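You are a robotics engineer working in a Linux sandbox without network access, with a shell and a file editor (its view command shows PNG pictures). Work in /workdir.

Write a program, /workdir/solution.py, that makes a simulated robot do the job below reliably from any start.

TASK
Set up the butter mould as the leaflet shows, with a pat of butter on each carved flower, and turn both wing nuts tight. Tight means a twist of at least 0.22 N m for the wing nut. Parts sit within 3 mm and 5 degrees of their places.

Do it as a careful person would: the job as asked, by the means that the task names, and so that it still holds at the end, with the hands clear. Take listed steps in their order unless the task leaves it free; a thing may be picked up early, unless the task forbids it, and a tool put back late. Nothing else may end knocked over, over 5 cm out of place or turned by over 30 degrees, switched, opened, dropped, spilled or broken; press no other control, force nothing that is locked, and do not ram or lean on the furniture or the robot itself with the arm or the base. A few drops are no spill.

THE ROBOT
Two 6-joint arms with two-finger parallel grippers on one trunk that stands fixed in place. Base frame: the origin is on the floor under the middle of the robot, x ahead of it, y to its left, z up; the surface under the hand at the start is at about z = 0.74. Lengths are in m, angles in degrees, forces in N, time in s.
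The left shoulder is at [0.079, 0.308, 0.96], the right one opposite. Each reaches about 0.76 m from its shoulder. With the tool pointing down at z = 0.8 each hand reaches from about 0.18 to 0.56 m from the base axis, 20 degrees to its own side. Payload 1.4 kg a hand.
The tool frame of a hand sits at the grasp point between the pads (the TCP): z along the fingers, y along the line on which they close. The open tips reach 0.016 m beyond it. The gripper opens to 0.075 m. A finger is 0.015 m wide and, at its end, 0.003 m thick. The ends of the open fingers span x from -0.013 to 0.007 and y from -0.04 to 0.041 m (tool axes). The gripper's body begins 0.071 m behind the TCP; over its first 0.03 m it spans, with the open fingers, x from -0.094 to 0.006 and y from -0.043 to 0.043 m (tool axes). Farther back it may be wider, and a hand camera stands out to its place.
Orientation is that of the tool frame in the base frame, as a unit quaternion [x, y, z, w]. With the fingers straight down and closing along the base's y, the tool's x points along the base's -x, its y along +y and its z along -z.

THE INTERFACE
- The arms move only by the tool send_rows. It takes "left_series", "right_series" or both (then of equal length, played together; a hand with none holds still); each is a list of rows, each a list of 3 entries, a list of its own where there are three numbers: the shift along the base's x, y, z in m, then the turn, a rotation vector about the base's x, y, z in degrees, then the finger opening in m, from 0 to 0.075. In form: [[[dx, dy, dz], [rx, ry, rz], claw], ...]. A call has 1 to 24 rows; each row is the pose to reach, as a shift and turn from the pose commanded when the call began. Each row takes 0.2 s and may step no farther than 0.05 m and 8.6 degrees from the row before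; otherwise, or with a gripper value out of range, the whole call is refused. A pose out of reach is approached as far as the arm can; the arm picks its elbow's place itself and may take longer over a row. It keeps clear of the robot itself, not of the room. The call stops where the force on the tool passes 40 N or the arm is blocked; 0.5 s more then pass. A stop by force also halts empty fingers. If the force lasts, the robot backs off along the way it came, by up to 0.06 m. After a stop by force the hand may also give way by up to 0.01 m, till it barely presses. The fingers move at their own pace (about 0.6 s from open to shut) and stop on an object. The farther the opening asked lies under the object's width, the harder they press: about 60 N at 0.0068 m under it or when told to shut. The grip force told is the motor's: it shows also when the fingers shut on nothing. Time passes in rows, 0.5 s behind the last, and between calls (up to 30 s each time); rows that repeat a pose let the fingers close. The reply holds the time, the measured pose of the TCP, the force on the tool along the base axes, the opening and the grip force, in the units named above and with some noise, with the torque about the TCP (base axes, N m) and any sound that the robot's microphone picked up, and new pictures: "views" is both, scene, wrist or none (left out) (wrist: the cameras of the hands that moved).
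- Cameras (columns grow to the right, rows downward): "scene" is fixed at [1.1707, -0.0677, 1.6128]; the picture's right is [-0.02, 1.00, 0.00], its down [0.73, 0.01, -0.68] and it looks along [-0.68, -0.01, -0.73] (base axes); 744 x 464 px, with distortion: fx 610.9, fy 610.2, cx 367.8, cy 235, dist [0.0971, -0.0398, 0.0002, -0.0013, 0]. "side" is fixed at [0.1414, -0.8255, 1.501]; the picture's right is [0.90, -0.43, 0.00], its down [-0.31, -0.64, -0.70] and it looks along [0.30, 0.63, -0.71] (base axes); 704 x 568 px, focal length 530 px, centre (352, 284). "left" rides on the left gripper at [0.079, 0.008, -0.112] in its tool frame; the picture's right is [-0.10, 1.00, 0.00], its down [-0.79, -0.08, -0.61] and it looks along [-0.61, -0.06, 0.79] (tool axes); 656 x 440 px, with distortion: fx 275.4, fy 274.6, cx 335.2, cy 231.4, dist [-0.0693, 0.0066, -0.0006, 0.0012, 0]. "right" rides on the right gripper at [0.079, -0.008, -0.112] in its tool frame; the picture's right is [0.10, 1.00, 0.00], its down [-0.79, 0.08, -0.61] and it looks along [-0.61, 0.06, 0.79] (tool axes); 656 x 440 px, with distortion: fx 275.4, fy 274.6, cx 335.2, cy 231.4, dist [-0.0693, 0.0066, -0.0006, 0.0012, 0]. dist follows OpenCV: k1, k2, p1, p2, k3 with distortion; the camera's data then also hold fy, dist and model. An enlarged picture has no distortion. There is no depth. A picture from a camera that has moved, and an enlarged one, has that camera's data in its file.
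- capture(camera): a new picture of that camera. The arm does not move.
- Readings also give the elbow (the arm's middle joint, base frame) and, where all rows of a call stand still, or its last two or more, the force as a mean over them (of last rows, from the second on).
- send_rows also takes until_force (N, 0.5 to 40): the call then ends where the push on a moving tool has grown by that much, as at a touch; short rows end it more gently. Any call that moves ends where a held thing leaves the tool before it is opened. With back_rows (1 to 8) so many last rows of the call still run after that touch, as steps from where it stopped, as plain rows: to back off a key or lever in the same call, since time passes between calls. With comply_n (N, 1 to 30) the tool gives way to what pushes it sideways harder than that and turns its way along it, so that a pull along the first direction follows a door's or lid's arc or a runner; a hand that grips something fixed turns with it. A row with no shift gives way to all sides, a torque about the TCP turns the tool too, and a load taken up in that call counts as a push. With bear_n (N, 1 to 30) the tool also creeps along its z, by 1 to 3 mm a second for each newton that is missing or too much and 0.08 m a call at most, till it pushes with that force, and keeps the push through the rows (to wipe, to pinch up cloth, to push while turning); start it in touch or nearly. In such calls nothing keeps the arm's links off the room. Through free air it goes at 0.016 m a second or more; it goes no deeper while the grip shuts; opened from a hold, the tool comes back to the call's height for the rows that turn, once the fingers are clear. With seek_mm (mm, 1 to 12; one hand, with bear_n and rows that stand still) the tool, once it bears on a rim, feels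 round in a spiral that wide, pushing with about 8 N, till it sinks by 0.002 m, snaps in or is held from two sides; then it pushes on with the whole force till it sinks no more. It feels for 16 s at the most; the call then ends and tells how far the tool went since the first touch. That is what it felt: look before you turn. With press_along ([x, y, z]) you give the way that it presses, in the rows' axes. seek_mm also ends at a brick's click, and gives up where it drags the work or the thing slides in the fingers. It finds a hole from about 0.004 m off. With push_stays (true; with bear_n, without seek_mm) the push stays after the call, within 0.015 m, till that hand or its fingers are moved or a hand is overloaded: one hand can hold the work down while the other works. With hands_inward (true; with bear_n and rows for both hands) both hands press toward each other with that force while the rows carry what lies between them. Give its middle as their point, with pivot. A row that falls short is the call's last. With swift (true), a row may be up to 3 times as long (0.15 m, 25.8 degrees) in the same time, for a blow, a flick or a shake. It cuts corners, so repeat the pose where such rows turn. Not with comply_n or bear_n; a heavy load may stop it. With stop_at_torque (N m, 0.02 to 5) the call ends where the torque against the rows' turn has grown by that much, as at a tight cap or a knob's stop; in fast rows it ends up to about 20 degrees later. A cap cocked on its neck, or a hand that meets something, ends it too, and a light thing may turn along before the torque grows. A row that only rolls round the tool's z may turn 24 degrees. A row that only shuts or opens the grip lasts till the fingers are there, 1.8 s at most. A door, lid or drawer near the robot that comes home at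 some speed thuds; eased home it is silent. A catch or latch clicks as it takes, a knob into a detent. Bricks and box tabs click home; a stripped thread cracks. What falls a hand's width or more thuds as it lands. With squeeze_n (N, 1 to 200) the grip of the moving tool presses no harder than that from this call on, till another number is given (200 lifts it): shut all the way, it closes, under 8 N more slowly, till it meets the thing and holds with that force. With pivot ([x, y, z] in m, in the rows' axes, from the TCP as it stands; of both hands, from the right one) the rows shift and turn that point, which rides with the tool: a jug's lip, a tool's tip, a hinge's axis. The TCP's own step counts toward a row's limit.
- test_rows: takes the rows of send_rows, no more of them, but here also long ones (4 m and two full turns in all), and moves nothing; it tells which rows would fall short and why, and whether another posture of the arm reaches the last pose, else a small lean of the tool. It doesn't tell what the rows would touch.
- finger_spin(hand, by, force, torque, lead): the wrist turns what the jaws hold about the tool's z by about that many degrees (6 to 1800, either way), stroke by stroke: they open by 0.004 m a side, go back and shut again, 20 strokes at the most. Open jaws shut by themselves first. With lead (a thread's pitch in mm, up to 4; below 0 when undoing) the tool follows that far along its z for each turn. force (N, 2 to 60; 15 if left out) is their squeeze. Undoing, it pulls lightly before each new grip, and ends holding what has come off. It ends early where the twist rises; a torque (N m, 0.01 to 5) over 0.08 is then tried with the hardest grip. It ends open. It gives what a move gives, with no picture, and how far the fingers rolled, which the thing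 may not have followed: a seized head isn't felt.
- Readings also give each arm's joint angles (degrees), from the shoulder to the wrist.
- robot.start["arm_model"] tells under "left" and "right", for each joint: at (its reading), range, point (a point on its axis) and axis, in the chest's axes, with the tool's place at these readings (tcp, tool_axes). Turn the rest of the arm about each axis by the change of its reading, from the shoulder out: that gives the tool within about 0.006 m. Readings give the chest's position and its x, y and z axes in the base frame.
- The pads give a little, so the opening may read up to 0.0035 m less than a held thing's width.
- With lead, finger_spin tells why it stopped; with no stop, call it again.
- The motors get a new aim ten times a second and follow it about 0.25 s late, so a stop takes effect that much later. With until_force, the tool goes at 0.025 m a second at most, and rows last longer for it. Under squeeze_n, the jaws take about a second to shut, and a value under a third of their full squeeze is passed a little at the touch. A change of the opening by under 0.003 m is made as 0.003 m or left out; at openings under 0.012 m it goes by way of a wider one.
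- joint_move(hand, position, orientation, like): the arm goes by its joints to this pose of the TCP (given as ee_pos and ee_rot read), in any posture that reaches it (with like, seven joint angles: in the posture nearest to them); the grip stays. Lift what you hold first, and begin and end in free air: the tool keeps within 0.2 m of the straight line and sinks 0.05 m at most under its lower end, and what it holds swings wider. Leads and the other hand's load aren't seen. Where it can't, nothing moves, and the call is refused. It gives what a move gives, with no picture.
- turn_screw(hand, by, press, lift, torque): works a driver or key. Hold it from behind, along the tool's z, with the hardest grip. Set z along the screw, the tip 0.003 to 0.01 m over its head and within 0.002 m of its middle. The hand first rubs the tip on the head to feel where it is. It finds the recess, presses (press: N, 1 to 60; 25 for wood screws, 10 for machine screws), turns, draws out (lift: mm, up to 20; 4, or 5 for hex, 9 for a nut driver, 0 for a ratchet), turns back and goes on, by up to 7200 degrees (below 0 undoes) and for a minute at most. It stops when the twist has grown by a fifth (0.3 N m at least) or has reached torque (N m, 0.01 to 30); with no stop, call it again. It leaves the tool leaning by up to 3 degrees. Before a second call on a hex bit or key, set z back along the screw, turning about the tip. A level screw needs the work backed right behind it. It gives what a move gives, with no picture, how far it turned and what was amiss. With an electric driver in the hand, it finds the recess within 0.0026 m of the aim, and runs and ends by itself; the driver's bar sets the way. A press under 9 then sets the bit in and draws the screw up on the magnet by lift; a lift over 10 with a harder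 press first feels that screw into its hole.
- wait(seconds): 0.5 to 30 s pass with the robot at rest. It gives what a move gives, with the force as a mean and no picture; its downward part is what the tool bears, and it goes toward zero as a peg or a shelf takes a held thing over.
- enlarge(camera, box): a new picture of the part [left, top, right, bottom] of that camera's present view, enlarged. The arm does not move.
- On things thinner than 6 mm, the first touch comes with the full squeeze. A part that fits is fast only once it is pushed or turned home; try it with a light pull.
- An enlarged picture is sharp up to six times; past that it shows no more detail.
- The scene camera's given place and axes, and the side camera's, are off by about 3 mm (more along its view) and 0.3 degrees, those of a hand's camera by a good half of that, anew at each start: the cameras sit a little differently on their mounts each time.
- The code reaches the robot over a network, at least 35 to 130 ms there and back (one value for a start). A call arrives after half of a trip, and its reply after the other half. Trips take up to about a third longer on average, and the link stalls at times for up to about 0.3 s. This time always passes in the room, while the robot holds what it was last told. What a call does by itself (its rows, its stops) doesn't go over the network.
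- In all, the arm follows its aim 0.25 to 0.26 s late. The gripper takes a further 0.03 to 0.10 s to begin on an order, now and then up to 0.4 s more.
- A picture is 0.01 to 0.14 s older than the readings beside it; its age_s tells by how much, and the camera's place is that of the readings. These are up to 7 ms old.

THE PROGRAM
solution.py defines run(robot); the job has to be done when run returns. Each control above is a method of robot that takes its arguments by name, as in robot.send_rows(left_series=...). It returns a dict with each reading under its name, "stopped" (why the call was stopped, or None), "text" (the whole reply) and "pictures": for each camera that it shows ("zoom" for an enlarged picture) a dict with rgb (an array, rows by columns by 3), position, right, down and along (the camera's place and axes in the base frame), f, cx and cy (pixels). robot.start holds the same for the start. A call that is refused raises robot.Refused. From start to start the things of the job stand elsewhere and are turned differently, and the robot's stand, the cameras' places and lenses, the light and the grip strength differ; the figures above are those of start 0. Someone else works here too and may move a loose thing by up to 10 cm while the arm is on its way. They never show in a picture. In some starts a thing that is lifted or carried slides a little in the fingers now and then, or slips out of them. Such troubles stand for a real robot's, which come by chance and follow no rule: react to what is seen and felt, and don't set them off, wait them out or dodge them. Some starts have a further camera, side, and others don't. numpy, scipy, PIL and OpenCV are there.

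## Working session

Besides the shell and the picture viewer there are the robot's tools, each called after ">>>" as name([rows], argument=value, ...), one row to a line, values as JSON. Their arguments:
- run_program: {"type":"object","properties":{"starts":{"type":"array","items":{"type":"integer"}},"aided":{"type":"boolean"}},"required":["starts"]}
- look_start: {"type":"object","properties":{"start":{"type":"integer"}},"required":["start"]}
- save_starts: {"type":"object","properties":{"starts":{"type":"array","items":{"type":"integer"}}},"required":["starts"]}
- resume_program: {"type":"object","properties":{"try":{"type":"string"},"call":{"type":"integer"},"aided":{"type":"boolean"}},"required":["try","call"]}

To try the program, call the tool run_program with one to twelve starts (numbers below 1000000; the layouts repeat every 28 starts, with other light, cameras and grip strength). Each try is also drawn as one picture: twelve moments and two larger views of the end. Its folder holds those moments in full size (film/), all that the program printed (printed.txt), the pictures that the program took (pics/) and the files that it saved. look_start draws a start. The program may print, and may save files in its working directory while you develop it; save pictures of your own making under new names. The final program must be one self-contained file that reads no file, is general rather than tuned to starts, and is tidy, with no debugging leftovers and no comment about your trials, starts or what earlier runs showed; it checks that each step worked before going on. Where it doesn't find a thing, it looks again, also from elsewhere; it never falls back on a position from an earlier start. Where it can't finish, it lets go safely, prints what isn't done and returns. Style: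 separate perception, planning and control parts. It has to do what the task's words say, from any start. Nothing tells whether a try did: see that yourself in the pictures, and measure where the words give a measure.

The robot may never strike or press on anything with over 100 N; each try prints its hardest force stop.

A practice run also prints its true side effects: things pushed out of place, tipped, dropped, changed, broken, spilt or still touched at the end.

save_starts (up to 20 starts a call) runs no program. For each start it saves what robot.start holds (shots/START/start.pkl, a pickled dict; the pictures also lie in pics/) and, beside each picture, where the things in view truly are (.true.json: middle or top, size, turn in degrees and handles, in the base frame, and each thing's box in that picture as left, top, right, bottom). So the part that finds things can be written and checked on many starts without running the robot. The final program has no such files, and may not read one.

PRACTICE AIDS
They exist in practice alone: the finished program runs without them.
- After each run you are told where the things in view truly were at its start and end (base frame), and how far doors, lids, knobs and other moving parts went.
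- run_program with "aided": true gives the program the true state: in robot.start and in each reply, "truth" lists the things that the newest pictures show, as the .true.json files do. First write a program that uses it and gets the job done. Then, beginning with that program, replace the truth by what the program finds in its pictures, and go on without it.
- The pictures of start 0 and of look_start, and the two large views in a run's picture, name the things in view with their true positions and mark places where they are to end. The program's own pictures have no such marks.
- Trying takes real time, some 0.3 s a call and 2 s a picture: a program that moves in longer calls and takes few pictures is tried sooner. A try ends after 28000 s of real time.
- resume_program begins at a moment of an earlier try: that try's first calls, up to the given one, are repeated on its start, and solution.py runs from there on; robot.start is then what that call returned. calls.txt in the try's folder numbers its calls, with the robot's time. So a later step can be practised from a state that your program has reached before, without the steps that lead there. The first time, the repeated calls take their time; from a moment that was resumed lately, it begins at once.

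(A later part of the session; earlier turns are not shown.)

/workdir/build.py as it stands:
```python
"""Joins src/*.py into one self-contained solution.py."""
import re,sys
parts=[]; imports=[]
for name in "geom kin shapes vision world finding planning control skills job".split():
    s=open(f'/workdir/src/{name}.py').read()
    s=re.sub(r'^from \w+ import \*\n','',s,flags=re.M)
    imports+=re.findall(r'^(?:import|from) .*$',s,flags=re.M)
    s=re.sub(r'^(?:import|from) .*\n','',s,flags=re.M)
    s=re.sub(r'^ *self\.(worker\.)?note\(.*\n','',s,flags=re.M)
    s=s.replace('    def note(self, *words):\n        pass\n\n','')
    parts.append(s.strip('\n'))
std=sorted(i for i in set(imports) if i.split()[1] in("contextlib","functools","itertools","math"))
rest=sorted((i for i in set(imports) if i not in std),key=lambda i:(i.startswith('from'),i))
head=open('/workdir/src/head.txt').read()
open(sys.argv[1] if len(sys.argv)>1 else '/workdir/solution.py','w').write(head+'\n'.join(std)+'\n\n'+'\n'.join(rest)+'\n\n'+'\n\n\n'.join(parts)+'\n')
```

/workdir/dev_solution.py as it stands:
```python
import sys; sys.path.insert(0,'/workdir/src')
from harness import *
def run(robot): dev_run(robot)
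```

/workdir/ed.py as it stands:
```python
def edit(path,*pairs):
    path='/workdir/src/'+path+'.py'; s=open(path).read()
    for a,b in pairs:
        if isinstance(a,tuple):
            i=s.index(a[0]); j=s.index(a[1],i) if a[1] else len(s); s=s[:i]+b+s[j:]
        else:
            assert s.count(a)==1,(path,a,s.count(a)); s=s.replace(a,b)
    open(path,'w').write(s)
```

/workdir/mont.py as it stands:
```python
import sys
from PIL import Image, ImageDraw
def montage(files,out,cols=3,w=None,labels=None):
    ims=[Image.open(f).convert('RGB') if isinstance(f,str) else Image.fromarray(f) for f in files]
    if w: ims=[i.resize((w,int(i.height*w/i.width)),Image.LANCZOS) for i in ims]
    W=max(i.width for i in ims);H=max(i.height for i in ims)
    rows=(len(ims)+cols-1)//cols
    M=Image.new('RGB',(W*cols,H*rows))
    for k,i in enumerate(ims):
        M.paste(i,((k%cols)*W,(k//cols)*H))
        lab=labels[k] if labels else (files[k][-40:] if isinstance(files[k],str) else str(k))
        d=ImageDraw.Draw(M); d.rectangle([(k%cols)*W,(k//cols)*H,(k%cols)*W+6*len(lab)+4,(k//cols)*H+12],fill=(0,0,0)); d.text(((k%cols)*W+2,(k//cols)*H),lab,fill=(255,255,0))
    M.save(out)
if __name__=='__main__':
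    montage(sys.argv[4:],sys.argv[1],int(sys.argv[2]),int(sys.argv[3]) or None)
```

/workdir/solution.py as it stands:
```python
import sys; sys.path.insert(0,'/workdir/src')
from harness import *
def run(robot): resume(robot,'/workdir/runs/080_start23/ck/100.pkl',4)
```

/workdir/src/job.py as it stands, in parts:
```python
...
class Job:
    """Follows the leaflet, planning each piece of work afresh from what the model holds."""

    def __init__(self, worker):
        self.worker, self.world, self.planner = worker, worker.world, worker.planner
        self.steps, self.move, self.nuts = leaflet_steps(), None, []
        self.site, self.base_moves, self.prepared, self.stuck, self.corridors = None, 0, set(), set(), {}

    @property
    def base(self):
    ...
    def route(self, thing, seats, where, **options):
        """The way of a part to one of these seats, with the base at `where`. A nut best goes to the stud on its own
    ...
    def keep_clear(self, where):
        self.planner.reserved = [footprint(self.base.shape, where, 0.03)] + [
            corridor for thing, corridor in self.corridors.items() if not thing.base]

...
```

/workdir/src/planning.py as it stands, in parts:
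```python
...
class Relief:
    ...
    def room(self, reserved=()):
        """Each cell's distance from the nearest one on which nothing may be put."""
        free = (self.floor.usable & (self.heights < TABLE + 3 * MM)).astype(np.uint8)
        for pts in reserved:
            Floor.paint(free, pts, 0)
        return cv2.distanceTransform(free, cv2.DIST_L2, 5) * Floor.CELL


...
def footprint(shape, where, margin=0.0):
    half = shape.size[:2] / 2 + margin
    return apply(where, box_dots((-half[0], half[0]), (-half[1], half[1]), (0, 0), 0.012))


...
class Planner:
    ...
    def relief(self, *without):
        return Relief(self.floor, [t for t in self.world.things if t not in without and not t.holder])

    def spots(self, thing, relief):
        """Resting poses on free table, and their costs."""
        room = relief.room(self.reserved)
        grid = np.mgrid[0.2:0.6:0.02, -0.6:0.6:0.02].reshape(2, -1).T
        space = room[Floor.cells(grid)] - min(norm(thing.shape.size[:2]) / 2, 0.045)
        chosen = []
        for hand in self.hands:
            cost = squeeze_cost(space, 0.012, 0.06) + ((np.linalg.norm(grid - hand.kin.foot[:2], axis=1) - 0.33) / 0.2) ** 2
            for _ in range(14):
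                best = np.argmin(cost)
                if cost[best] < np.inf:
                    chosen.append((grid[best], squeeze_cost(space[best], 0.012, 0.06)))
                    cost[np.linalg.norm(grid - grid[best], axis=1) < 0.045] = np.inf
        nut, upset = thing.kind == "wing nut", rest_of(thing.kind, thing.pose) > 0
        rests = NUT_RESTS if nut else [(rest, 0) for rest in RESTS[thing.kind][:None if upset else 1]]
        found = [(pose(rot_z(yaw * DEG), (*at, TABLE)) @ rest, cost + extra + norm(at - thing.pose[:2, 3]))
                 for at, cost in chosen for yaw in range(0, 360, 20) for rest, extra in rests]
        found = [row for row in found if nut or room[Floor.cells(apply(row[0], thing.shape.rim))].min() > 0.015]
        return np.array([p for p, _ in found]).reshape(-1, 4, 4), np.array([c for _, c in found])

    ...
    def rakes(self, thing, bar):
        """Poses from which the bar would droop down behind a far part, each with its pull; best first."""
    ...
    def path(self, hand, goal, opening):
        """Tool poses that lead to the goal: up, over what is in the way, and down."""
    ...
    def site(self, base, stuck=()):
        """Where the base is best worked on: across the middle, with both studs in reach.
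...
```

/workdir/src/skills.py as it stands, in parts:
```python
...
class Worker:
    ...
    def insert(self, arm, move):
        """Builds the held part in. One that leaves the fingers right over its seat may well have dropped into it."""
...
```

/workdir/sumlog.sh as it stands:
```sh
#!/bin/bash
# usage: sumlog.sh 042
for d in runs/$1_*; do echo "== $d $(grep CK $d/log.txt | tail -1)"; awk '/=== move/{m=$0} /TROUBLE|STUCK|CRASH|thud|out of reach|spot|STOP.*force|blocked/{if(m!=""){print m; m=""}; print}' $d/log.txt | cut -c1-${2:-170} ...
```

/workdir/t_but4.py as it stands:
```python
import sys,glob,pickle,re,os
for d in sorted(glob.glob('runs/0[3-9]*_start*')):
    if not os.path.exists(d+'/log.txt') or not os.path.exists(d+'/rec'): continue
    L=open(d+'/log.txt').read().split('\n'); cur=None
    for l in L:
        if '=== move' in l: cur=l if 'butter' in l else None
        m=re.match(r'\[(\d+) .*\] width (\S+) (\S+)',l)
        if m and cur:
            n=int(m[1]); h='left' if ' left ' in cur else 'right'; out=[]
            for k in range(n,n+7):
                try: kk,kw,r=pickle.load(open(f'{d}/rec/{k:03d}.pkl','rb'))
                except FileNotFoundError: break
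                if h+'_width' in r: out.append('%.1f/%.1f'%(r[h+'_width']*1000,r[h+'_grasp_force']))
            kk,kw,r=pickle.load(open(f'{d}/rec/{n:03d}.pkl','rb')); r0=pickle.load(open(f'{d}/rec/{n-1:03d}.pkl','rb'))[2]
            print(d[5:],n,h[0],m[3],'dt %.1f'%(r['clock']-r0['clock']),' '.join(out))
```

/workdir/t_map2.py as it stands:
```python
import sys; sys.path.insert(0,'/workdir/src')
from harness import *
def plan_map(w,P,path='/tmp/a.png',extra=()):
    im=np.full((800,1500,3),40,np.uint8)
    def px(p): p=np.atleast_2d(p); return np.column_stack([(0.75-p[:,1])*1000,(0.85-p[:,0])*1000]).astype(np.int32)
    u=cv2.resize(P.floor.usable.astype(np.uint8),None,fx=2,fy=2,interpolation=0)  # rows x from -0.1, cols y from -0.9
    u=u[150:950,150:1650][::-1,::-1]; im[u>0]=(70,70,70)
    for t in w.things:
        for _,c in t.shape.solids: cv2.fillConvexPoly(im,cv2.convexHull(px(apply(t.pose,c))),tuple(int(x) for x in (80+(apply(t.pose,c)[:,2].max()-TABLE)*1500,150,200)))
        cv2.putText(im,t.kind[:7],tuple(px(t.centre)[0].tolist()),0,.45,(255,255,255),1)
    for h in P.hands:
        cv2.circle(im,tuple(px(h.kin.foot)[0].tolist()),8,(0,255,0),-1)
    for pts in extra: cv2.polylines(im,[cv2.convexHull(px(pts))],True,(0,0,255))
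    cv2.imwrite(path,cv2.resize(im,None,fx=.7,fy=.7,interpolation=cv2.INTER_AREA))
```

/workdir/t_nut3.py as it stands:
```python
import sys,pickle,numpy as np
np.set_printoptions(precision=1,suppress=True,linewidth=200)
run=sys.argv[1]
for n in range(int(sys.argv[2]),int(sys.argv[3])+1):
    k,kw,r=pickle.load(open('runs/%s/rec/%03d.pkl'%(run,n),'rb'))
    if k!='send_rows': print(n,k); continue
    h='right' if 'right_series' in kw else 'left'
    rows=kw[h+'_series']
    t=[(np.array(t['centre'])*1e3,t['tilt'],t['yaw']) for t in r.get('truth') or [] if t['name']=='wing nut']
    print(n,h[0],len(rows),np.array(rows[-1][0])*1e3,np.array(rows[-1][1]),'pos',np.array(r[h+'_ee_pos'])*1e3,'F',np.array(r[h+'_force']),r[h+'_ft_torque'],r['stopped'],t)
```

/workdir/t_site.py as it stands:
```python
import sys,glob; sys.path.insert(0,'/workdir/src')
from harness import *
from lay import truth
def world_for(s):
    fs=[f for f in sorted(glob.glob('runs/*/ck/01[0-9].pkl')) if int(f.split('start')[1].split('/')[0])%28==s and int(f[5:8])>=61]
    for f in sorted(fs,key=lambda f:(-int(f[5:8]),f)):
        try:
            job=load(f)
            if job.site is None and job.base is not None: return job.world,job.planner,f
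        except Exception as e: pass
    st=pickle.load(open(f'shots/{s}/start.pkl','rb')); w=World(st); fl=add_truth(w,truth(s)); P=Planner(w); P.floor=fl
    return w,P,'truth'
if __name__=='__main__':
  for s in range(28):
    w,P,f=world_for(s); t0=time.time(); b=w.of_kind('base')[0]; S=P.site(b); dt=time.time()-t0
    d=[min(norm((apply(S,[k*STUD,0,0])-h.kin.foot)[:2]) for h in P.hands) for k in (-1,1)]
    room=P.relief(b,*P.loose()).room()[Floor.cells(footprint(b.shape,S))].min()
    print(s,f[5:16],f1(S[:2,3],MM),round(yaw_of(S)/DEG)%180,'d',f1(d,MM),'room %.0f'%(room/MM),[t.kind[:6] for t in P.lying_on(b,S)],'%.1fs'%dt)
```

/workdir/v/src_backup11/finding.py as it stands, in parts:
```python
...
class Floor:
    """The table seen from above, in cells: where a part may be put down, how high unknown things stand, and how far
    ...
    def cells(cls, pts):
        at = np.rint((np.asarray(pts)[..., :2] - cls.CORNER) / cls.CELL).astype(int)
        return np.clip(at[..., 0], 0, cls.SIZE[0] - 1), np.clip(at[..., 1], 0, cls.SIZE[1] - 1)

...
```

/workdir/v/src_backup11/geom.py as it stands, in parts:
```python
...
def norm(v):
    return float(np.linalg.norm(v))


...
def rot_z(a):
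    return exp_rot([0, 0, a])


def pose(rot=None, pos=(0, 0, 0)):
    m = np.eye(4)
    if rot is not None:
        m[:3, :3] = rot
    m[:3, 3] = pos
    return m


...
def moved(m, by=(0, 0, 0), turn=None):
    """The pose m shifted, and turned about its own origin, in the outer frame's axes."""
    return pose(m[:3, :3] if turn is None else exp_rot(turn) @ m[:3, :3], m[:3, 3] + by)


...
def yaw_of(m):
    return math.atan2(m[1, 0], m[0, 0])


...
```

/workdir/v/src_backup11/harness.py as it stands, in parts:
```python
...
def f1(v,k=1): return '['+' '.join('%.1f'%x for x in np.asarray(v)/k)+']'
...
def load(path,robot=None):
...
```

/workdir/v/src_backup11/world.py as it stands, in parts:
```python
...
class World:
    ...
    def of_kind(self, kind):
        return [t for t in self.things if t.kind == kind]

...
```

```bash
cd /workdir; cat > t_s2.py <<'E'
import sys; sys.path.insert(0,'/workdir/src')
from harness import *
from t_map2 import plan_map
job=load('runs/080_start23/ck/012.pkl'); P=job.planner; w=job.world
t=max(w.of_kind('carved plate'),key=lambda t:t.pose[0,3]); bar=w.of_kind('press bar')[0]
job.site=P.site(job.base); job.keep_clear(job.site)
R=P.rakes(t,bar); ex=[]
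for place,pull in R[2:4]:
    m=P.route(bar,[place,place@pose(rot_z(math.pi))],as_rake=True); print(m.cost,f1(m.place[:3,3],MM),yaw_of(m.place)/DEG); ex.append(footprint(bar.shape,m.place)); ex.append(footprint(t.shape,moved(t.pose,pull)))
sp,c=P.spots(bar,P.relief(bar)); print(len(sp)); 
for s in sp: print(f1(s[:2,3],MM),round(yaw_of(s)/DEG),end='; ') if yaw_of(s)>=0 and yaw_of(s)<3.1 else 0
plan_map(w,P,'/tmp/a.png',ex+P.reserved)
E
python t_s2.py
```

```text
17.376025497183328 [580.0 -460.0 740.0] -160.00000000000003
16.70843468945297 [580.0 -460.0 740.0] -160.00000000000003
2
[580.0 -460.0] 20; 
```

View /tmp/a.png

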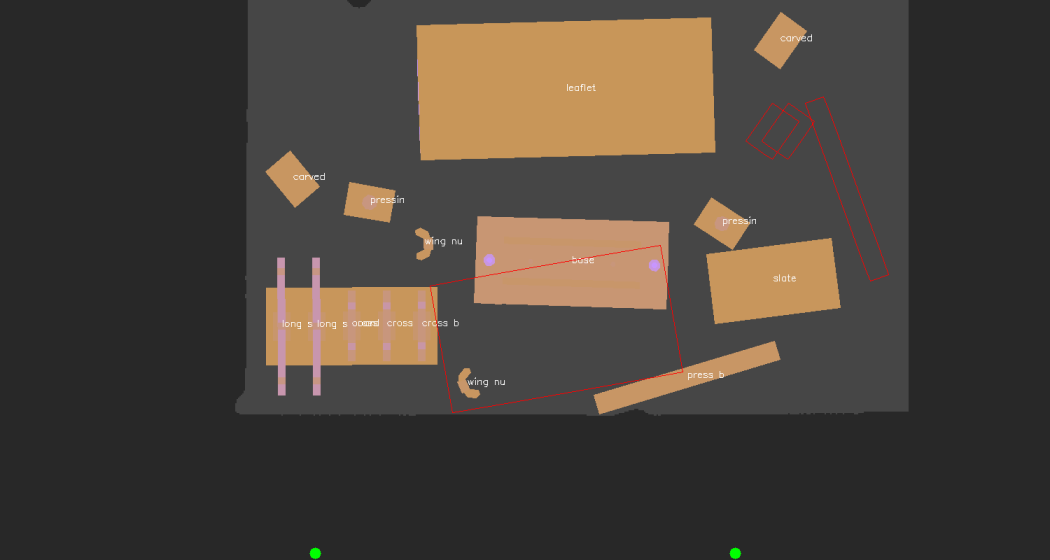

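```bash
cd /workdir; python - <<'E'
from ed import edit
edit('planning', (('''        grid = np.mgrid[0.2:0.6:0.02''','''        chosen = []'''),'''        grid = np.mgrid[0.2:0.66:0.02, -0.6:0.6:0.02].reshape(2, -1).T
        space = room[Floor.cells(grid)] - min(norm(thing.shape.size[:2]) / 2, 0.045)
        if thing.shape.size[0] > 0.15:
            outlines = [footprint(thing.shape, pose(rot_z(yaw * DEG)))[:, None, :2] + grid for yaw in range(0, 180, 20)]
            space = np.max([room[Floor.cells(outline)].min(0) for outline in outlines], axis=0) - 0.004
'''))
E
python t_s2.py;  python t_plan3.py 23 22 24 27; cat /tmp/q1.txt | grep -c .; grep -E "FAIL|LOOP|Trace" /tmp/q1.txt
```

```text
16.900330407172074 [500.0 -500.0 740.0] 180.0
16.23273959944172 [500.0 -500.0 740.0] 180.0
32
[320.0 -380.0] 80; [320.0 -380.0] 100; [600.0 -260.0] 100; [440.0 -500.0] 0; [600.0 -420.0] 40; [500.0 -500.0] 0; [560.0 -460.0] 20; [600.0 -500.0] 0; [640.0 -460.0] 20; [440.0 -500.0] 0; [500.0 -500.0] 0; [360.0 -380.0] 100; [560.0 -500.0] 0; [600.0 -420.0] 40; [620.0 -500.0] 0; [600.0 -260.0] 100; 23 ~prr(19,0.0) RAKE ca r c12.6 picklean 53 along 122 spare 297/49 pull [-129.5 11.5] ~wir(39,0.0) ~wil_(15,0.0) ~wil(-9,0.1) ~wil(40,0.2) ~car!(41,0.1) BASE [380.0 -45.0] 100 (0.0, 'gap 106', '0s') .....crR40:1.5 ........ n22 9s
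22 ~prr(9,0.0) RAKE ca r c4.5 picklean 53 along 122 spare 276/66 pull [-108.8 -71.1] ~wil(30,0.2) ~prr(9,0.0) ~cal!(27,0.2) ~wil_(39,0.0) ~wir(-9,0.2) ~wil(20,0.0) BASE [350.0 270.0] 90 (0.023, 'gap 71', '0s') .~car(40,0.1) .........prL58:10.5 ..wiL0:4.0  n24 13s
24 ~prr(9,0.0) ~wil_(-9,0.1) ~wil(-9,0.2) ~wil(20,0.0) ~wir(29,0.0) BASE [350.0 -45.0] -90 (0.0, 'gap 102', '0s') .~cal!(40,0.1) .....crL29:1.1 ...prR40:0.9 ... n21 6s
27 ~prr(9,0.0) ~wil(-9,0.0) ~wil_(15,0.0) ~wil(-9,0.0) BASE [350.0 30.0] 90 (0.051, 'gap 89', '0s') ..........prR40:0.9 ... n19 4s
14
```

```bash
cd /workdir; pkill -f t_plan3; cp dev_solution.py solution.py; for s in 20 21 22; do echo == $s; awk '/=== move butter/{p=1} /=== move press/{p=0} p' runs/080_start$s/log.txt | grep -E "===|placed|tap|TROUBLE" | cut -c1-150; done; python t_but4.py | grep ^080; cat runs/080_start20/printed.txt | tail -5; ls runs/080_start20
```

```text
== 20
[202 535s] === move butter pat right cost 0.0 lean 10 w 44 [466.9 -452.3 747.4] -> [400.6 -101.2 798.3] True 
[235 591s] tap (0.0, 0.0) (np.float64(0.00010843478370018561), np.float64(8.284072991535413e-07))
[237 599s] placed [0.0 -0.0 0.0] [0.0 0.0 0.0]
[239 599s] placed [2.4 -0.3 0.2] [-0.1 -0.1 -0.8]
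[243 608s] placed [0.5 0.2 0.1] [-0.2 -0.2 -0.7]
[243 608s] === move butter pat right cost 0.0 lean 10 w 44 [482.2 -367.2 747.6] -> [398.7 -22.5 798.3] True 
[248] TROUBLE the part has left the fingers
[251 626s] === move butter pat right cost 0.6 lean 30 w 44 [479.4 -368.4 747.6] -> [398.4 -22.7 798.4] True 
[272 665s] tap (0.9890442081527047, 83.0) (np.float64(0.001681479699608867), np.float64(-0.002545870187180407))
[272 665s] placed [-1.8 -1.3 -2.1] [0.1 -0.1 -0.1]
[274 665s] placed [-2.4 -1.1 -0.1] [0.2 -0.0 -0.0]
[278 676s] placed [-1.6 -1.4 0.2] [-0.1 0.5 -0.6]
[282 686s] placed [-1.6 -1.4 0.2] [-0.1 0.5 -0.7]
[286 696s] placed [-1.6 -1.3 0.1] [-0.1 0.5 -0.6]
[290 706s] placed [-1.6 -0.7 0.2] [-0.0 0.6 -0.5]
== 21
[179 481s] === move butter pat right cost 0.0 lean 10 w 44 [391.5 -229.6 747.1] -> [373.6 -26.3 798.0] True 
[197 517s] tap (0.9965882443228414, 69.0) (np.float64(0.000235888098259706), np.float64(4.351275460089848e-05))
[197 517s] placed [0.0 -0.2 -0.0] [0.3 -0.2 0.1]
[199 517s] placed [1.0 0.3 0.1] [0.0 0.0 0.4]
[199 517s] === move butter pat right cost 0.1 lean 20 w 44 [407.1 -314.2 747.4] -> [368.6 51.2 797.9] True 
[228 578s] tap (0.7120830641368519, 64.0) (np.float64(0.0010402229118643587), np.float64(-0.0016017293810520223))
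[228 578s] placed [0.3 -1.7 -0.6] [1.1 0.2 0.1]
[230 578s] placed [0.4 -1.7 0.1] [0.4 0.0 0.1]
== 22
[302 797s] === move butter pat right cost 0.2 lean 20 w 44 [378.5 -21.7 746.7] -> [482.1 -94.8 800.1] True 
[326 844s] tap (0.9585024248789374, 56.0) (np.float64(0.0025199859238633424), np.float64(2.1643029490004903e-05))
[326 844s] placed [-0.6 -2.0 -0.8] [0.6 -0.2 0.7]
[328 844s] placed [-0.5 -1.6 -0.0] [-0.1 0.0 1.0]
[328 844s] === move butter pat right cost 0.6 lean 30 w 44 [387.1 63.9 746.7] -> [499.3 -18.6 800.1] True 
[348 887s] tap (0.0, 0.0) (np.float64(0.00022894946499805308), np.float64(3.430122337181422e-05))
[350 894s] placed [0.0 -1.8 -1.1] [0.8 0.1 -0.1]
[352 894s] placed [-0.8 -2.0 -0.0] [-0.0 0.0 -0.0]
[356 904s] placed [-0.7 -1.9 -0.1] [-0.1 0.0 0.1]
[360 914s] placed [-0.7 -1.7 -0.1] [-0.3 0.0 0.1]
080_start20 220 r 44.0 dt 1.6 41.8/4.9 41.8/4.4 41.8/4.7 41.8/4.9 41.8/4.4 41.8/4.3
080_start20 247 r 44.0 dt 2.5 42.8/2.1 15.3/0.0 27.4/0.1 27.4/0.0 61.4/0.1 61.4/0.0
080_start20 258 r 44.0 dt 2.3 42.8/2.3 42.8/1.9 42.8/2.6 42.8/2.2 42.8/2.6 42.8/2.5
080_start21 184 r 44.0 dt 2.7 42.6/3.1 42.6/2.7 42.6/3.6 42.6/3.1 42.6/2.9 42.6/3.4
080_start21 212 r 44.0 dt 1.8 42.2/4.4 42.2/4.7 42.2/4.7 42.2/3.9 42.2/3.9 42.2/4.4
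080_start22 310 r 44.0 dt 2.1 42.3/3.5 42.3/3.1 42.3/3.2 42.3/3.5 42.3/3.3 42.3/2.7
080_start22 332 r 44.0 dt 2.8 43.0/2.1 43.0/2.3 43.0/2.5 43.0/2.6 43.0/2.0 43.0/2.4
calls 563 troubles 3 [] The mould is set up and both wing nuts are tight.
calls.txt
ck
film
film.png
log.txt
ov
pics
printed.txt
rec
solution.py
start.pkl
```

>>> run_program(starts=[50,51,24,25])

```text
start 50: the program ran to its end; ended at 1502 s after 618 calls; force stops 0; side effects: none; picture: runs/083_start50/film.png
truly, at the start (base frame, m): mould base middle [0.422, 0.232, 0.8], turned 8.0 degrees; long side middle [0.339, 0.669, 0.776], turned 9.0 degrees; long side middle [0.346, 0.62, 0.776], turned 9.0 degrees; cross board middle [0.354, 0.57, 0.773], turned 9.0 degrees; cross board middle [0.361, 0.521, 0.773], turned 9.0 degrees; cross board middle [0.369, 0.472, 0.773], turned 9.0 degrees; carved plate middle [0.516, 0.644, 0.746], turned 179.0 degrees; butter pat middle [0.386, 0.066, 0.762], turned -5.0 degrees; pressing block middle [0.639, 0.677, 0.756], turned 59.0 degrees; carved plate middle [0.719, -0.017, 0.746], turned 51.0 degrees; butter pat middle [0.378, -0.02, 0.762], turned -5.0 degrees; pressing block middle [0.25, 0.025, 0.756], turned -1.0 degrees; press bar middle [0.433, -0.158, 0.747], turned -164.0 degrees; wing nut middle [0.276, 0.111, 0.749], turned -179.0 degrees; wing nut middle [0.558, -0.014, 0.749], turned 41.0 degrees; little fir middle [0.33, -0.34, 0.767], turned -90.0 degrees
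truly, at the end (base frame, m): mould base middle [0.359, 0.287, 0.8], turned 100.0 degrees; long side middle [0.331, 0.282, 0.786], turned -80.0 degrees; long side middle [0.388, 0.292, 0.786], turned 100.0 degrees; cross board middle [0.36, 0.287, 0.789], turned 10.0 degrees; cross board middle [0.373, 0.21, 0.789], turned 10.0 degrees; cross board middle [0.347, 0.364, 0.789], turned 10.0 degrees; carved plate middle [0.366, 0.249, 0.77], turned 100.0 degrees; butter pat middle [0.352, 0.324, 0.79], turned 99.0 degrees; pressing block middle [0.354, 0.326, 0.82], turned 100.0 degrees; carved plate middle [0.353, 0.326, 0.77], turned -80.0 degrees; butter pat middle [0.368, 0.251, 0.79], turned -80.0 degrees; pressing block middle [0.366, 0.248, 0.82], turned 100.0 degrees; press bar middle [0.358, 0.287, 0.844], turned 100.0 degrees; wing nut middle [0.339, 0.403, 0.862], turned 98.0 degrees; wing nut middle [0.379, 0.171, 0.862], turned -124.0 degrees; little toadstool middle [0.33, -0.49, 0.76], turned -90.0 degrees
calls 618 troubles 4 [] The mould is set up and both wing nuts are tight.

start 51: the program ran to its end; ended at 1331 s after 532 calls; force stops 0; side effects: none; picture: runs/083_start51/film.png
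truly, at the start (base frame, m): mould base middle [0.474, -0.07, 0.8], turned 88.0 degrees; long side middle [0.385, 0.345, 0.776], turned 0.0 degrees; long side middle [0.385, 0.295, 0.776], turned 0.0 degrees; cross board middle [0.385, 0.245, 0.773], turned 0.0 degrees; cross board middle [0.385, 0.195, 0.773], turned 0.0 degrees; cross board middle [0.385, 0.145, 0.773], turned 0.0 degrees; carved plate middle [0.595, 0.328, 0.746], turned 39.0 degrees; butter pat middle [0.438, -0.315, 0.762], turned 8.0 degrees; pressing block middle [0.562, 0.218, 0.756], turned -100.0 degrees; carved plate middle [0.79, -0.37, 0.746], turned 143.0 degrees; butter pat middle [0.45, -0.401, 0.762], turned 8.0 degrees; pressing block middle [0.528, -0.285, 0.756], turned -124.0 degrees; press bar middle [0.309, -0.234, 0.747], turned 106.0 degrees; wing nut middle [0.501, 0.14, 0.749], turned -179.0 degrees; wing nut middle [0.3, 0.079, 0.749], turned 22.0 degrees; butter slate middle [0.444, -0.358, 0.744], turned -82.0 degrees
truly, at the end (base frame, m): mould base middle [0.379, -0.048, 0.8], turned 98.0 degrees; long side middle [0.408, -0.043, 0.786], turned -82.0 degrees; long side middle [0.351, -0.052, 0.786], turned -81.0 degrees; cross board middle [0.379, -0.047, 0.789], turned 8.0 degrees; cross board middle [0.368, 0.03, 0.789], turned 8.0 degrees; cross board middle [0.391, -0.125, 0.789], turned 8.0 degrees; carved plate middle [0.385, -0.086, 0.77], turned 99.0 degrees; butter pat middle [0.387, -0.086, 0.79], turned 99.0 degrees; pressing block middle [0.373, -0.01, 0.82], turned -81.0 degrees; carved plate middle [0.373, -0.009, 0.77], turned -81.0 degrees; pressing block middle [0.384, -0.085, 0.82], turned -82.0 degrees; press bar middle [0.379, -0.048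, 0.844], turned -82.0 degrees; wing nut middle [0.362, 0.069, 0.862], turned -144.0 degrees; wing nut middle [0.397, -0.165, 0.862], turned -85.0 degrees; butter slate middle [0.444, -0.358, 0.744], turned -82.0 degrees; board stand middle [0.385, 0.246, 0.75], turned -90.0 degrees
calls 532 troubles 0 [] The mould is set up and both wing nuts are tight.

start 24: the program ran to its end; ended at 1292 s after 508 calls; force stops 0; side effects: none; picture: runs/083_start24/film.png
truly, at the start (base frame, m): mould base middle [0.493, -0.051, 0.8], turned -79.0 degrees; long side middle [0.357, 0.343, 0.776], turned 11.0 degrees; long side middle [0.367, 0.294, 0.776], turned 11.0 degrees; cross board middle [0.376, 0.245, 0.773], turned 11.0 degrees; cross board middle [0.386, 0.196, 0.773], turned 11.0 degrees; cross board middle [0.396, 0.147, 0.773], turned 11.0 degrees; carved plate middle [0.689, 0.319, 0.746], turned 166.0 degrees; butter pat middle [0.419, -0.266, 0.762], turned 3.0 degrees; pressing block middle [0.584, 0.145, 0.756], turned 22.0 degrees; carved plate middle [0.47, -0.436, 0.746], turned 152.0 degrees; butter pat middle [0.423, -0.352, 0.762], turned 3.0 degrees; pressing block middle [0.645, -0.391, 0.756], turned 37.0 degrees; press bar middle [0.305, -0.229, 0.747], turned -100.0 degrees; wing nut middle [0.5, 0.186, 0.749], turned -27.0 degrees; wing nut middle [0.518, -0.284, 0.749], turned -57.0 degrees; butter slate middle [0.421, -0.309, 0.744], turned -87.0 degrees
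truly, at the end (base frame, m): mould base middle [0.348, -0.04, 0.8], turned -89.0 degrees; long side middle [0.376, -0.04, 0.786], turned -89.0 degrees; long side middle [0.318, -0.041, 0.786], turned -89.0 degrees; cross board middle [0.347, -0.041, 0.789], turned 1.0 degrees; cross board middle [0.348, -0.119, 0.789], turned 1.0 degrees; cross board middle [0.346, 0.038, 0.789], turned 1.0 degrees; carved plate middle [0.347, -0.002, 0.77], turned 91.0 degrees; butter pat middle [0.346, -0.079, 0.79], turned 91.0 degrees; pressing block middle [0.348, -0.08, 0.82], turned -89.0 degrees; butter pat middle [0.347, -0.003, 0.79], turned 91.0 degrees; pressing block middle [0.347, -0.001, 0.82], turned 91.0 degrees; press bar middle [0.348, -0.041, 0.844], turned -89.0 degrees; wing nut middle [0.346, 0.078, 0.862], turned 54.0 degrees; wing nut middle [0.349, -0.158, 0.862], turned -70.0 degrees; butter slate middle [0.421, -0.309, 0.744], turned -87.0 degrees; little fir middle [0.38, -0.69, 0.767], turned -90.0 degrees
calls 508 troubles 0 [] The mould is set up and both wing nuts are tight.

start 25: the program ran to its end; ended at 1338 s after 508 calls; force stops 0; side effects: none; picture: runs/083_start25/film.png
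truly, at the start (base frame, m): mould base middle [0.548, -0.109, 0.8], turned -89.0 degrees; long side middle [0.459, 0.32, 0.776], turned 1.0 degrees; long side middle [0.46, 0.27, 0.776], turned 1.0 degrees; cross board middle [0.461, 0.22, 0.773], turned 1.0 degrees; cross board middle [0.462, 0.17, 0.773], turned 1.0 degrees; cross board middle [0.463, 0.12, 0.773], turned 1.0 degrees; carved plate middle [0.665, 0.287, 0.746], turned 81.0 degrees; butter pat middle [0.487, -0.357, 0.762], turned -15.0 degrees; pressing block middle [0.604, 0.12, 0.756], turned 52.0 degrees; carved plate middle [0.473, -0.59, 0.746], turned 161.0 degrees; butter pat middle [0.465, -0.44, 0.762], turned -15.0 degrees; pressing block middle [0.598, -0.441, 0.756], turned 111.0 degrees; press bar middle [0.348, -0.353, 0.747], turned 96.0 degrees; wing nut middle [0.311, -0.05, 0.749], turned -109.0 degrees; wing nut middle [0.429, -0.102, 0.749], turned 177.0 degrees; butter slate middle [0.476, -0.398, 0.744], turned -105.0 degrees
truly, at the end (base frame, m): mould base middle [0.364, -0.04, 0.8], turned -96.0 degrees; long side middle [0.393, -0.043, 0.786], turned -96.0 degrees; long side middle [0.335, -0.037, 0.786], turned -96.0 degrees; cross board middle [0.364, -0.039, 0.789], turned -6.0 degrees; cross board middle [0.356, -0.117, 0.789], turned -5.0 degrees; cross board middle [0.371, 0.038, 0.789], turned -6.0 degrees; carved plate middle [0.368, -0.001, 0.77], turned 84.0 degrees; butter pat middle [0.369, -0.001, 0.79], turned 86.0 degrees; pressing block middle [0.368, -0.002, 0.82], turned 84.0 degrees; carved plate middle [0.36, -0.078, 0.77], turned -96.0 degrees; butter pat middle [0.359, -0.079, 0.79], turned 84.0 degrees; pressing block middle [0.361,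 -0.079, 0.82], turned 84.0 degrees; press bar middle [0.364, -0.041, 0.844], turned -96.0 degrees; wing nut middle [0.376, 0.078, 0.862], turned -137.0 degrees; wing nut middle [0.353, -0.157, 0.862], turned -74.0 degrees; butter slate middle [0.476, -0.398, 0.744], turned -105.0 degrees
calls 508 troubles 1 [] The mould is set up and both wing nuts are tight.
```

```bash
cd /workdir; ./sumlog.sh 083 | cut -c1-200; grep -h "\] base \[" runs/083*/log.txt; for s in 50 51 24 25; do echo == $s; awk '/=== move butter/{p=1} /=== move press/{p=0} p' runs/083_start$s/log.txt | grep -E "placed" | cut -c1-70 | tr '\n' ' '; echo; done; python t_but4.py | grep ^083
```

```text
== runs/083_start24 CK 505 1811s real 182s cpu
== runs/083_start25 CK 505 1884s real 191s cpu
[34 117s] === move press bar left cost 3.8 lean 32 w 28 [340.2 -353.2 740.1] -> [638.4 279.9 879.4] True 
[38] TROUBLE the press bar is not where it should be
[41 136s] spot press bar was [340.4 -353.1 740.1] ('q 0.97 share 1.00', '[335.1 -275.0 739.9]', 96, 0) []
[60 186s] === move press bar left cost 5.1 lean 39 w 28 [340.2 -380.9 739.5] -> [637.9 279.5 879.4] True 
[89 255s] spot carved plate was [603.5 272.0 739.7] ('q 1.00 share 1.00', '[612.6 268.9 739.9]', 101, 0) []
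== runs/083_start50 CK 615 2082s real 264s cpu
[12 53s] === move press bar right cost 7.2 lean 10 w 28 [432.5 -159.5 740.3] -> [500.0 -180.0 740.0] False 
[19] TROUBLE the hand does not get to the press bar
[33 97s] === move press bar right cost 5.0 lean 45 w 28 [499.6 -182.5 740.0] -> [704.2 -26.9 879.5] False 
[35] TROUBLE the press bar is not where it should be
[38 106s] spot press bar was [499.6 -182.6 739.9] None []
[39 106s] spot press bar was [499.6 -182.5 739.9] None []
[40 115s] spot press bar was [499.8 -182.4 739.8] ('q 0.98 share 0.72', '[570.0 -206.3 739.9]', 160, 0) []
[40 115s] === move press bar right cost 6.5 lean 45 w 28 [570.0 -206.3 739.9] -> [704.0 -26.9 879.5] False 
[65 167s] spot carved plate was [620.0 -82.3 739.9] None []
[66 167s] spot carved plate was [620.0 -82.3 739.9] ('q 0.77 share 0.52', '[658.8 53.8 772.9]', -40, 90) []
[67 173s] spot carved plate was [620.0 -82.3 739.9] ('q 1.00 share 1.00', '[685.2 -31.5 739.9]', 33, 0) []
[111 275s] === move wing nut left cost 14.4 lean 48 w 46 [551.6 -7.1 748.6] -> [500.0 -60.0 749.0] False 
[122] TROUBLE the part has left the fingers
[125 304s] spot wing nut was [501.4 -55.2 749.0] ('q 0.42 share 1.00', '[497.0 -52.7 748.9]', -13, 90) []
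[126 304s] spot wing nut was [501.4 -55.2 749.0] ('q 0.42 share 1.00', '[497.4 -52.3 749.0]', -13, 90) []
[128 322s] spot wing nut was [501.4 -55.2 749.0] ('q 0.91 share 1.00', '[495.4 -52.5 748.7]', 11, 90) []
[128 322s] === move wing nut right cost 9.1 lean 54 w 46 [495.4 -52.5 748.7] -> [260.0 100.0 743.9] False 
[136] TROUBLE the grip on the wing nut failed
[139 346s] spot wing nut was [496.0 -52.9 748.8] ('q 0.29 share 0.76', '[348.2 93.5 783.8]', -81, 156) []
[140 346s] spot wing nut was [496.0 -52.8 748.8] ('q 0.42 share 0.94', '[354.6 92.0 782.1]', -92, 158) []
[141 362s] spot wing nut was [496.0 -52.7 748.8] ('q 0.87 share 1.00', '[495.6 -57.2 748.9]', 34, 90) []
== runs/083_start51 CK 531 1883s real 203s cpu
[22 82s] === move press bar right cost 13.0 lean 45 w 28 [502.9 -498.3 740.4] -> [778.3 -364.9 879.3] True 
[48 136s] spot carved plate was [680.7 -356.4 739.7] ('q 0.83 share 1.00', '[658.7 -353.7 739.7]', 143, 0) []
[93 250s] base [352.6 -45.3 740.0] 88.5 site [350.0 -45.0 740.0] 90.0 0.0
[94 251s] base [351.8 -45.0 740.0] 88.8 site [347.9 -44.7 740.0] 91.2 0.0
[101 286s] base [370.1 -42.6 740.0] 80.8 site [365.0 -45.0 740.0] 80.0 0.0
[102 288s] base [367.1 -43.1 740.0] 80.3 site [360.9 -46.9 740.0] 79.4 0.0
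[178 448s] base [357.2 281.4 740.0] 99.4 site [365.0 285.0 740.0] 100.0 0.023216084
[179 450s] base [362.3 285.5 740.0] 100.0 site [371.3 287.9 740.0] 100.4 0.023216084
[100 260s] base [382.2 -41.4 740.0] 101.9 site [380.0 -45.0 740.0] 100.0 0.0
[101 261s] base [380.8 -42.8 740.0] 101.3 site [378.2 -47.9 740.0] 98.5 0.0
== 50
[332 772s] placed [-1.3 0.0 -1.2] [-0.0 -0.6 -0.0] [334 772s] placed [-1.6 0.7 -0.3] [-0.1 0.0 -0.4] [353 809s] placed [-1.4 0.9 -0.5] [-0.2 -0.7 -1.2] [355 809s] placed [-1.3 0.5 -0.0] [0.1 -0.1 -1.5] 
== 51
[257 609s] placed [-1.5 -1.7 -0.5] [1.1 0.5 -0.5] [259 609s] placed [-1.2 -1.5 -0.2] [-0.1 0.2 -0.5] [263 620s] placed [-1.2 -1.6 -0.1] [-0.0 0.1 -0.6] [267 629s] placed [-0.4 -0.7 0.1] [0.0 0.1 -1.2] [290 680s] placed [-0.2 -2.1 -0.5] [0.4 0.5 0.4] [292 680s] placed [-0.0 -1.5 -0.3] [-0.1 0.1 0.1] 
== 24
[240 576s] placed [-0.0 -0.0 0.0] [0.0 0.0 0.0] [242 576s] placed [0.3 1.6 0.2] [0.2 -0.0 -0.4] [258 608s] placed [-1.6 0.1 -1.5] [0.2 -0.8 -0.6] [260 608s] placed [-1.9 0.2 -0.1] [-0.5 -0.1 -0.4] [264 618s] placed [-1.6 -0.4 0.2] [0.0 -0.0 -0.2] 
== 25
[242 619s] placed [1.1 -1.5 -0.8] [-0.4 -0.6 0.0] [244 619s] placed [0.8 -1.0 0.1] [-0.1 -0.0 -0.0] [262 656s] placed [1.1 1.2 -0.2] [-0.4 -0.2 1.2] [264 656s] placed [0.6 0.7 0.0] [0.0 -0.0 1.2] 
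083_start24 226 r 44.0 dt 2.6 42.5/2.1 42.5/2.3 42.5/2.6 42.5/2.8 42.5/2.7 42.5/2.4
083_start24 246 r 44.0 dt 2.6 42.5/3.4 42.5/3.1 42.5/3.2 42.5/3.9 42.5/2.8 42.5/3.4
083_start25 230 r 44.0 dt 2.5 42.4/2.7 42.4/2.5 42.4/2.9 42.4/3.1 42.4/3.1 42.4/2.8
083_start25 248 r 44.0 dt 2.5 42.1/4.2 42.1/3.8 42.1/3.6 42.1/4.1 42.1/3.6 42.1/3.9
083_start50 318 l 44.0 dt 1.6 42.9/1.9 42.9/1.7 42.9/1.9 42.9/1.9 42.9/1.7 42.9/2.0
083_start50 339 l 44.0 dt 2.2 42.7/3.1 42.5/3.1 42.7/2.9 42.5/2.7 42.7/2.8 42.5/2.4
083_start51 240 r 44.0 dt 1.8 42.4/4.2 42.4/3.5 42.4/4.0 42.4/4.0 42.4/4.1 42.4/3.9
083_start51 271 r 44.0 dt 2.6 42.4/3.5 42.4/2.9 42.4/3.1 42.4/3.4 42.4/3.2 42.4/3.4
```

```bash
cd /workdir; cp -r src v/src_backup12; python build.py v/built_083.py; (python t_plan3.py $(for k in 1 2 3; do for s in $(seq 0 27); do echo -n "$s:$k "; done; done) > /tmp/q1.txt 2>&1 &) ; grep -v ^CK runs/083_start50/log.txt | cut -c1-170 | sed -n '1,75p'; python t_nut3.py 083_start50 13 21 | cut -c1-200; python t_nut3.py 080_start22 13 21 | cut -c1-200
```

```text
[12 53s] === move press bar right cost 7.2 lean 10 w 28 [432.5 -159.5 740.3] -> [500.0 -180.0 740.0] False 
[14 67s] look r press 0.06/169 | bad: ['press']
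[19 74s] grasp miss [7.9 -7.8 -1.7] [-0.3 -1.5 -0.7]
[19] TROUBLE the hand does not get to the press bar
Trouble: the hand does not get to the press bar
[21 77s] === move press bar right cost 7.9 lean 30 w 28 [435.0 -180.4 740.3] -> [500.0 -180.0 740.0] False 
[22 80s] look r press 0.03/162 | bad: ['press']
[25 84s] look r press 0.79/151 | bad: []
[27 87s] grasp miss [0.5 -0.1 0.5] [-0.3 -0.2 0.1]
[28 88s] width 27.1 28.0
[29 90s] look r press 0.68/100 | bad: []
[29 90s] inward [0. 0. 0.]
[31 94s] tilt 0.6
[33 97s] === move press bar right cost 5.0 lean 45 w 28 [499.6 -182.5 740.0] -> [704.2 -26.9 879.5] False 
[34 101s] look r press 0.35/100 | bad: ['press']
[35 102s] look r press 0.44/82 | bad: ['press']
[35] TROUBLE the press bar is not where it should be
Trouble: the press bar is not where it should be
[38 106s] spot press bar was [499.6 -182.6 739.9] None []
[39 106s] spot press bar was [499.6 -182.5 739.9] None []
[40 115s] spot press bar was [499.8 -182.4 739.8] ('q 0.98 share 0.72', '[570.0 -206.3 739.9]', 160, 0) []
[40 115s] === move press bar right cost 6.5 lean 45 w 28 [570.0 -206.3 739.9] -> [704.0 -26.9 879.5] False 
[43 126s] grasp miss [-0.2 0.2 0.7] [-0.0 0.0 0.1]
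[44 127s] width 27.1 28.0
[45 129s] inward [0. 0. 0.]
[53 142s] glance scene carve 0.00/59 base 0.94/52 | bad: ['press', 'carve', 'leafl']
[53 142s] glance again 0.00 0.00 carve 0.00/62 base 0.94/52 | bad: ['press', 'carve', 'leafl']
[53 142s] grasp miss [-1.0 -0.5 -3.5] [-0.6 0.7 -0.2]
[60 160s] look r press 0.88/51 | bad: ['carve']
[62 164s] tilt 0.59
[64 167s] look r press 0.94/105 | bad: ['carve']
[65 167s] spot carved plate was [620.0 -82.3 739.9] None []
[66 167s] spot carved plate was [620.0 -82.3 739.9] ('q 0.77 share 0.52', '[658.8 53.8 772.9]', -40, 90) []
[67 173s] spot carved plate was [620.0 -82.3 739.9] ('q 1.00 share 1.00', '[685.2 -31.5 739.9]', 33, 0) []
[67 173s] === move carved plate right cost 6.7 lean 55 w 46 [685.2 -31.5 739.9] -> [340.0 -180.0 740.0] False rough
[71 183s] grasp miss [1.3 -0.5 -0.0] [0.6 -0.5 -0.2]
[72 185s] width 45.1 46.0
[73 186s] inward [0. 0. 0.]
[75 194s] tilt 1.2
[77 197s] === move wing nut left cost 6.1 lean -34 w 46 [276.3 98.1 749.0] -> [260.0 100.0 743.9] False 
[82 212s] grasp miss [-0.4 -1.2 0.8] [0.2 -0.0 -0.2]
[83 214s] width 44.2 46.0
[84 216s] inward [15.  0.  0.]
[87 223s] tilt 25.62
[89 226s] === move wing nut left cost 3.0 lean 0 w 18 [262.5 98.5 739.9] -> [520.0 400.0 740.0] False 
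[92 235s] grasp miss [0.0 0.3 -0.1] [-0.1 -0.1 0.0]
[93 237s] width 16.9 18.0
[94 239s] inward [15.  0.  0.]
[97 247s] tilt 0.37
[99 250s] === move press bar right cost 7.2 lean 20 w 28 [573.2 -209.4 739.4] -> [380.0 -120.0 740.0] False 
[105 265s] grasp miss [-0.5 -0.2 -0.0] [-0.2 0.2 0.1]
[106 266s] width 27.1 28.0
[107 268s] inward [0. 0. 0.]
[109 272s] tilt 0.32
[111 275s] === move wing nut left cost 14.4 lean 48 w 46 [551.6 -7.1 748.6] -> [500.0 -60.0 749.0] False 
[119 293s] grasp miss [2.3 0.9 1.4] [-0.1 -0.6 0.2]
[120 295s] width 43.8 46.0
[121 297s] look l wing  0.73/82 | bad: []
[121 297s] inward [0. 0. 0.]
  [122] STOP stopped in row 8 (left hand): the held thing left the tool; the commanded pose is now the measured one
  [122] > stopped in row 8 (left hand): the held thing left the tool; the commanded pose is now the measured one
[122] TROUBLE the part has left the fingers
Trouble: the part has left the fingers
[125 304s] spot wing nut was [501.4 -55.2 749.0] ('q 0.42 share 1.00', '[497.0 -52.7 748.9]', -13, 90) []
[126 304s] spot wing nut was [501.4 -55.2 749.0] ('q 0.42 share 1.00', '[497.4 -52.3 749.0]', -13, 90) []
[128 322s] spot wing nut was [501.4 -55.2 749.0] ('q 0.91 share 1.00', '[495.4 -52.5 748.7]', 11, 90) []
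[128 322s] === move wing nut right cost 9.1 lean 54 w 46 [495.4 -52.5 748.7] -> [260.0 100.0 743.9] False 
[135 341s] grasp miss [4.7 2.5 5.7] [0.2 -0.4 0.3]
[136 343s] width 40.3 46.0
[136] TROUBLE the grip on the wing nut failed
Trouble: the grip on the wing nut failed
[139 346s] spot wing nut was [496.0 -52.9 748.8] ('q 0.29 share 0.76', '[348.2 93.5 783.8]', -81, 156) []
[140 346s] spot wing nut was [496.0 -52.8 748.8] ('q 0.42 share 0.94', '[354.6 92.0 782.1]', -92, 158) []
[141 362s] spot wing nut was [496.0 -52.7 748.8] ('q 0.87 share 1.00', '[495.6 -57.2 748.9]', 34, 90) []
[141 362s] === move wing nut right cost 15.2 lean 20 w 20 [495.6 -57.2 748.9] -> [280.0 -240.0 749.0] False rough
13 r 15 [ 177.4  298.2 -169.7] [-1.6 -9.4 44.6] pos [ 431.7 -161.   809.5] F [ 0.7 -0.3  1. ] [-0.01, 0.0, 0.03] None []
14 r 4 [ -2.6   4.2 -34.1] [ 0.9 -0.3  0.3] pos [ 430.  -158.3  775.9] F [ 0.4 -0.3 -0.4] [-0.01, 0.01, 0.02] None []
15 r 2 [0. 0. 0.] [0. 0. 0.] pos [ 429.9 -158.3  775.8] F [0.  0.3 0.8] [-0.02, -0.02, -0.04] None []
16 r 6 [  3.2 -20.4 -17.6] [0.3 0.1 0.3] pos [ 429.6 -165.   771.4] F [-1.4  2.6  9.8] [-0.28, -0.05, -0.08] None []
17 r 3 [  3.7 -15.  -13.9] [-2.7 -0.8 -0.6] pos [ 430.4 -166.5  770. ] F [-4.7  4.3 16.6] [-0.37, 0.09, -0.1] None []
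18 r 3 [  2.1 -12.7 -12.7] [-2.2 -0.4 -0.6] pos [ 441.4 -187.6  755.5] F [-1.3  1.5 18.3] [0.33, 0.23, 0.02] None []
19 r 2 [-2.6  3.3  2.7] [0.3 0.3 0.2] pos [ 441.2 -186.9  756. ] F [-0.8 -0.1 12.7] [0.35, 0.25, 0.01] None []
20 r 2 [ 0.8  0.2 -0. ] [-0.  0. -0.] pos [ 442.3 -191.4  756.4] F [-1.1  0.4 13.7] [0.31, 0.24, 0.07] None []
21 r 7 [ 2.9 -4.  42.2] [-0.8 -0.2  0.1] pos [ 434.2 -203.   769.1] F [-1.1  0.5 -0.5] [0.04, 0.0, 0.01] None []
13 l 24 [ 170.  -602.8 -171. ] [ 20.1 -43.8 -11.5] pos [ 422.9 -145.1  807.3] F [-0.5  0.5  0.4] [-0.03, 0.0, -0.04] None []
14 l 11 [0. 0. 0.] [0. 0. 0.] pos [ 422.9 -145.   807.3] F [-1.6  0.6 -0.5] [-0.02, 0.01, -0.02] None []
15 l 17 [  0.2  -6.3 -35.4] [-0.6  0.4 -0.5] pos [ 424.1 -150.9  773.9] F [-1.2  1.6  0.7] [0.05, -0.01, 0.0] None []
16 l 17 [ -0.4  -1.1 -17. ] [ 0.1 -0.3 -0. ] pos [ 423.9 -151.8  759.1] F [-0.9  1.2  1. ] [0.0, 0.03, -0.01] None []
17 l 15 [ 0.  -0.8  3.7] [-0.3 -0.2  0.2] pos [ 423.4 -151.   757.1] F [-0.2 -0.4 -0.6] [-0.01, -0.03, 0.01] None []
18 l 15 [-0.5  0.8 -2.3] [ 0.3  0.1 -0. ] pos [ 423.5 -151.   756.8] F [ 0.2 -0.6  0. ] [0.02, -0.03, -0.03] None []
19 l 15 [-0.1 -0.1 -0. ] [ 0. -0. -0.] pos [ 423.5 -151.   756.8] F [ 1.1 -2.1 -0.5] [0.04, 0.01, 0.03] None []
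20 l 15 [-0.7  1.2 -1.2] [ 0.1  0.4 -0.3] pos [ 423.1 -150.3  756.6] F [-0.2 -1.3  0.4] [0.0, 0.01, -0.04] None []
21 l 20 [-0.   0.1 43.2] [-0.3 -0.2  0. ] pos [ 422.  -149.3  795.8] F [ 0.5 -1.7  0. ] [-0.02, 0.01, -0.01] None []
```

```bash
cd /workdir; ls runs/083_start50/ov | head -30 | tr '\n' ' '; cd runs/083_start50/ov; python ../../../mont.py /tmp/m.png 3 640 013.jpg 014.jpg 015.jpg 016.jpg 022.jpg 023.jpg
```

```text
013.jpg 014.jpg 015.jpg 016.jpg 022.jpg 023.jpg 024.jpg 025.jpg 029.jpg 033.jpg 034.jpg 035.jpg 038.jpg 039.jpg 040.jpg 041.jpg 042.jpg 043.jpg 045.jpg 050.jpg 051.jpg 052.jpg 053.jpg 060.jpg 064.jpg 065.jpg 066.jpg 067.jpg 068.jpg 069.jpg 
```

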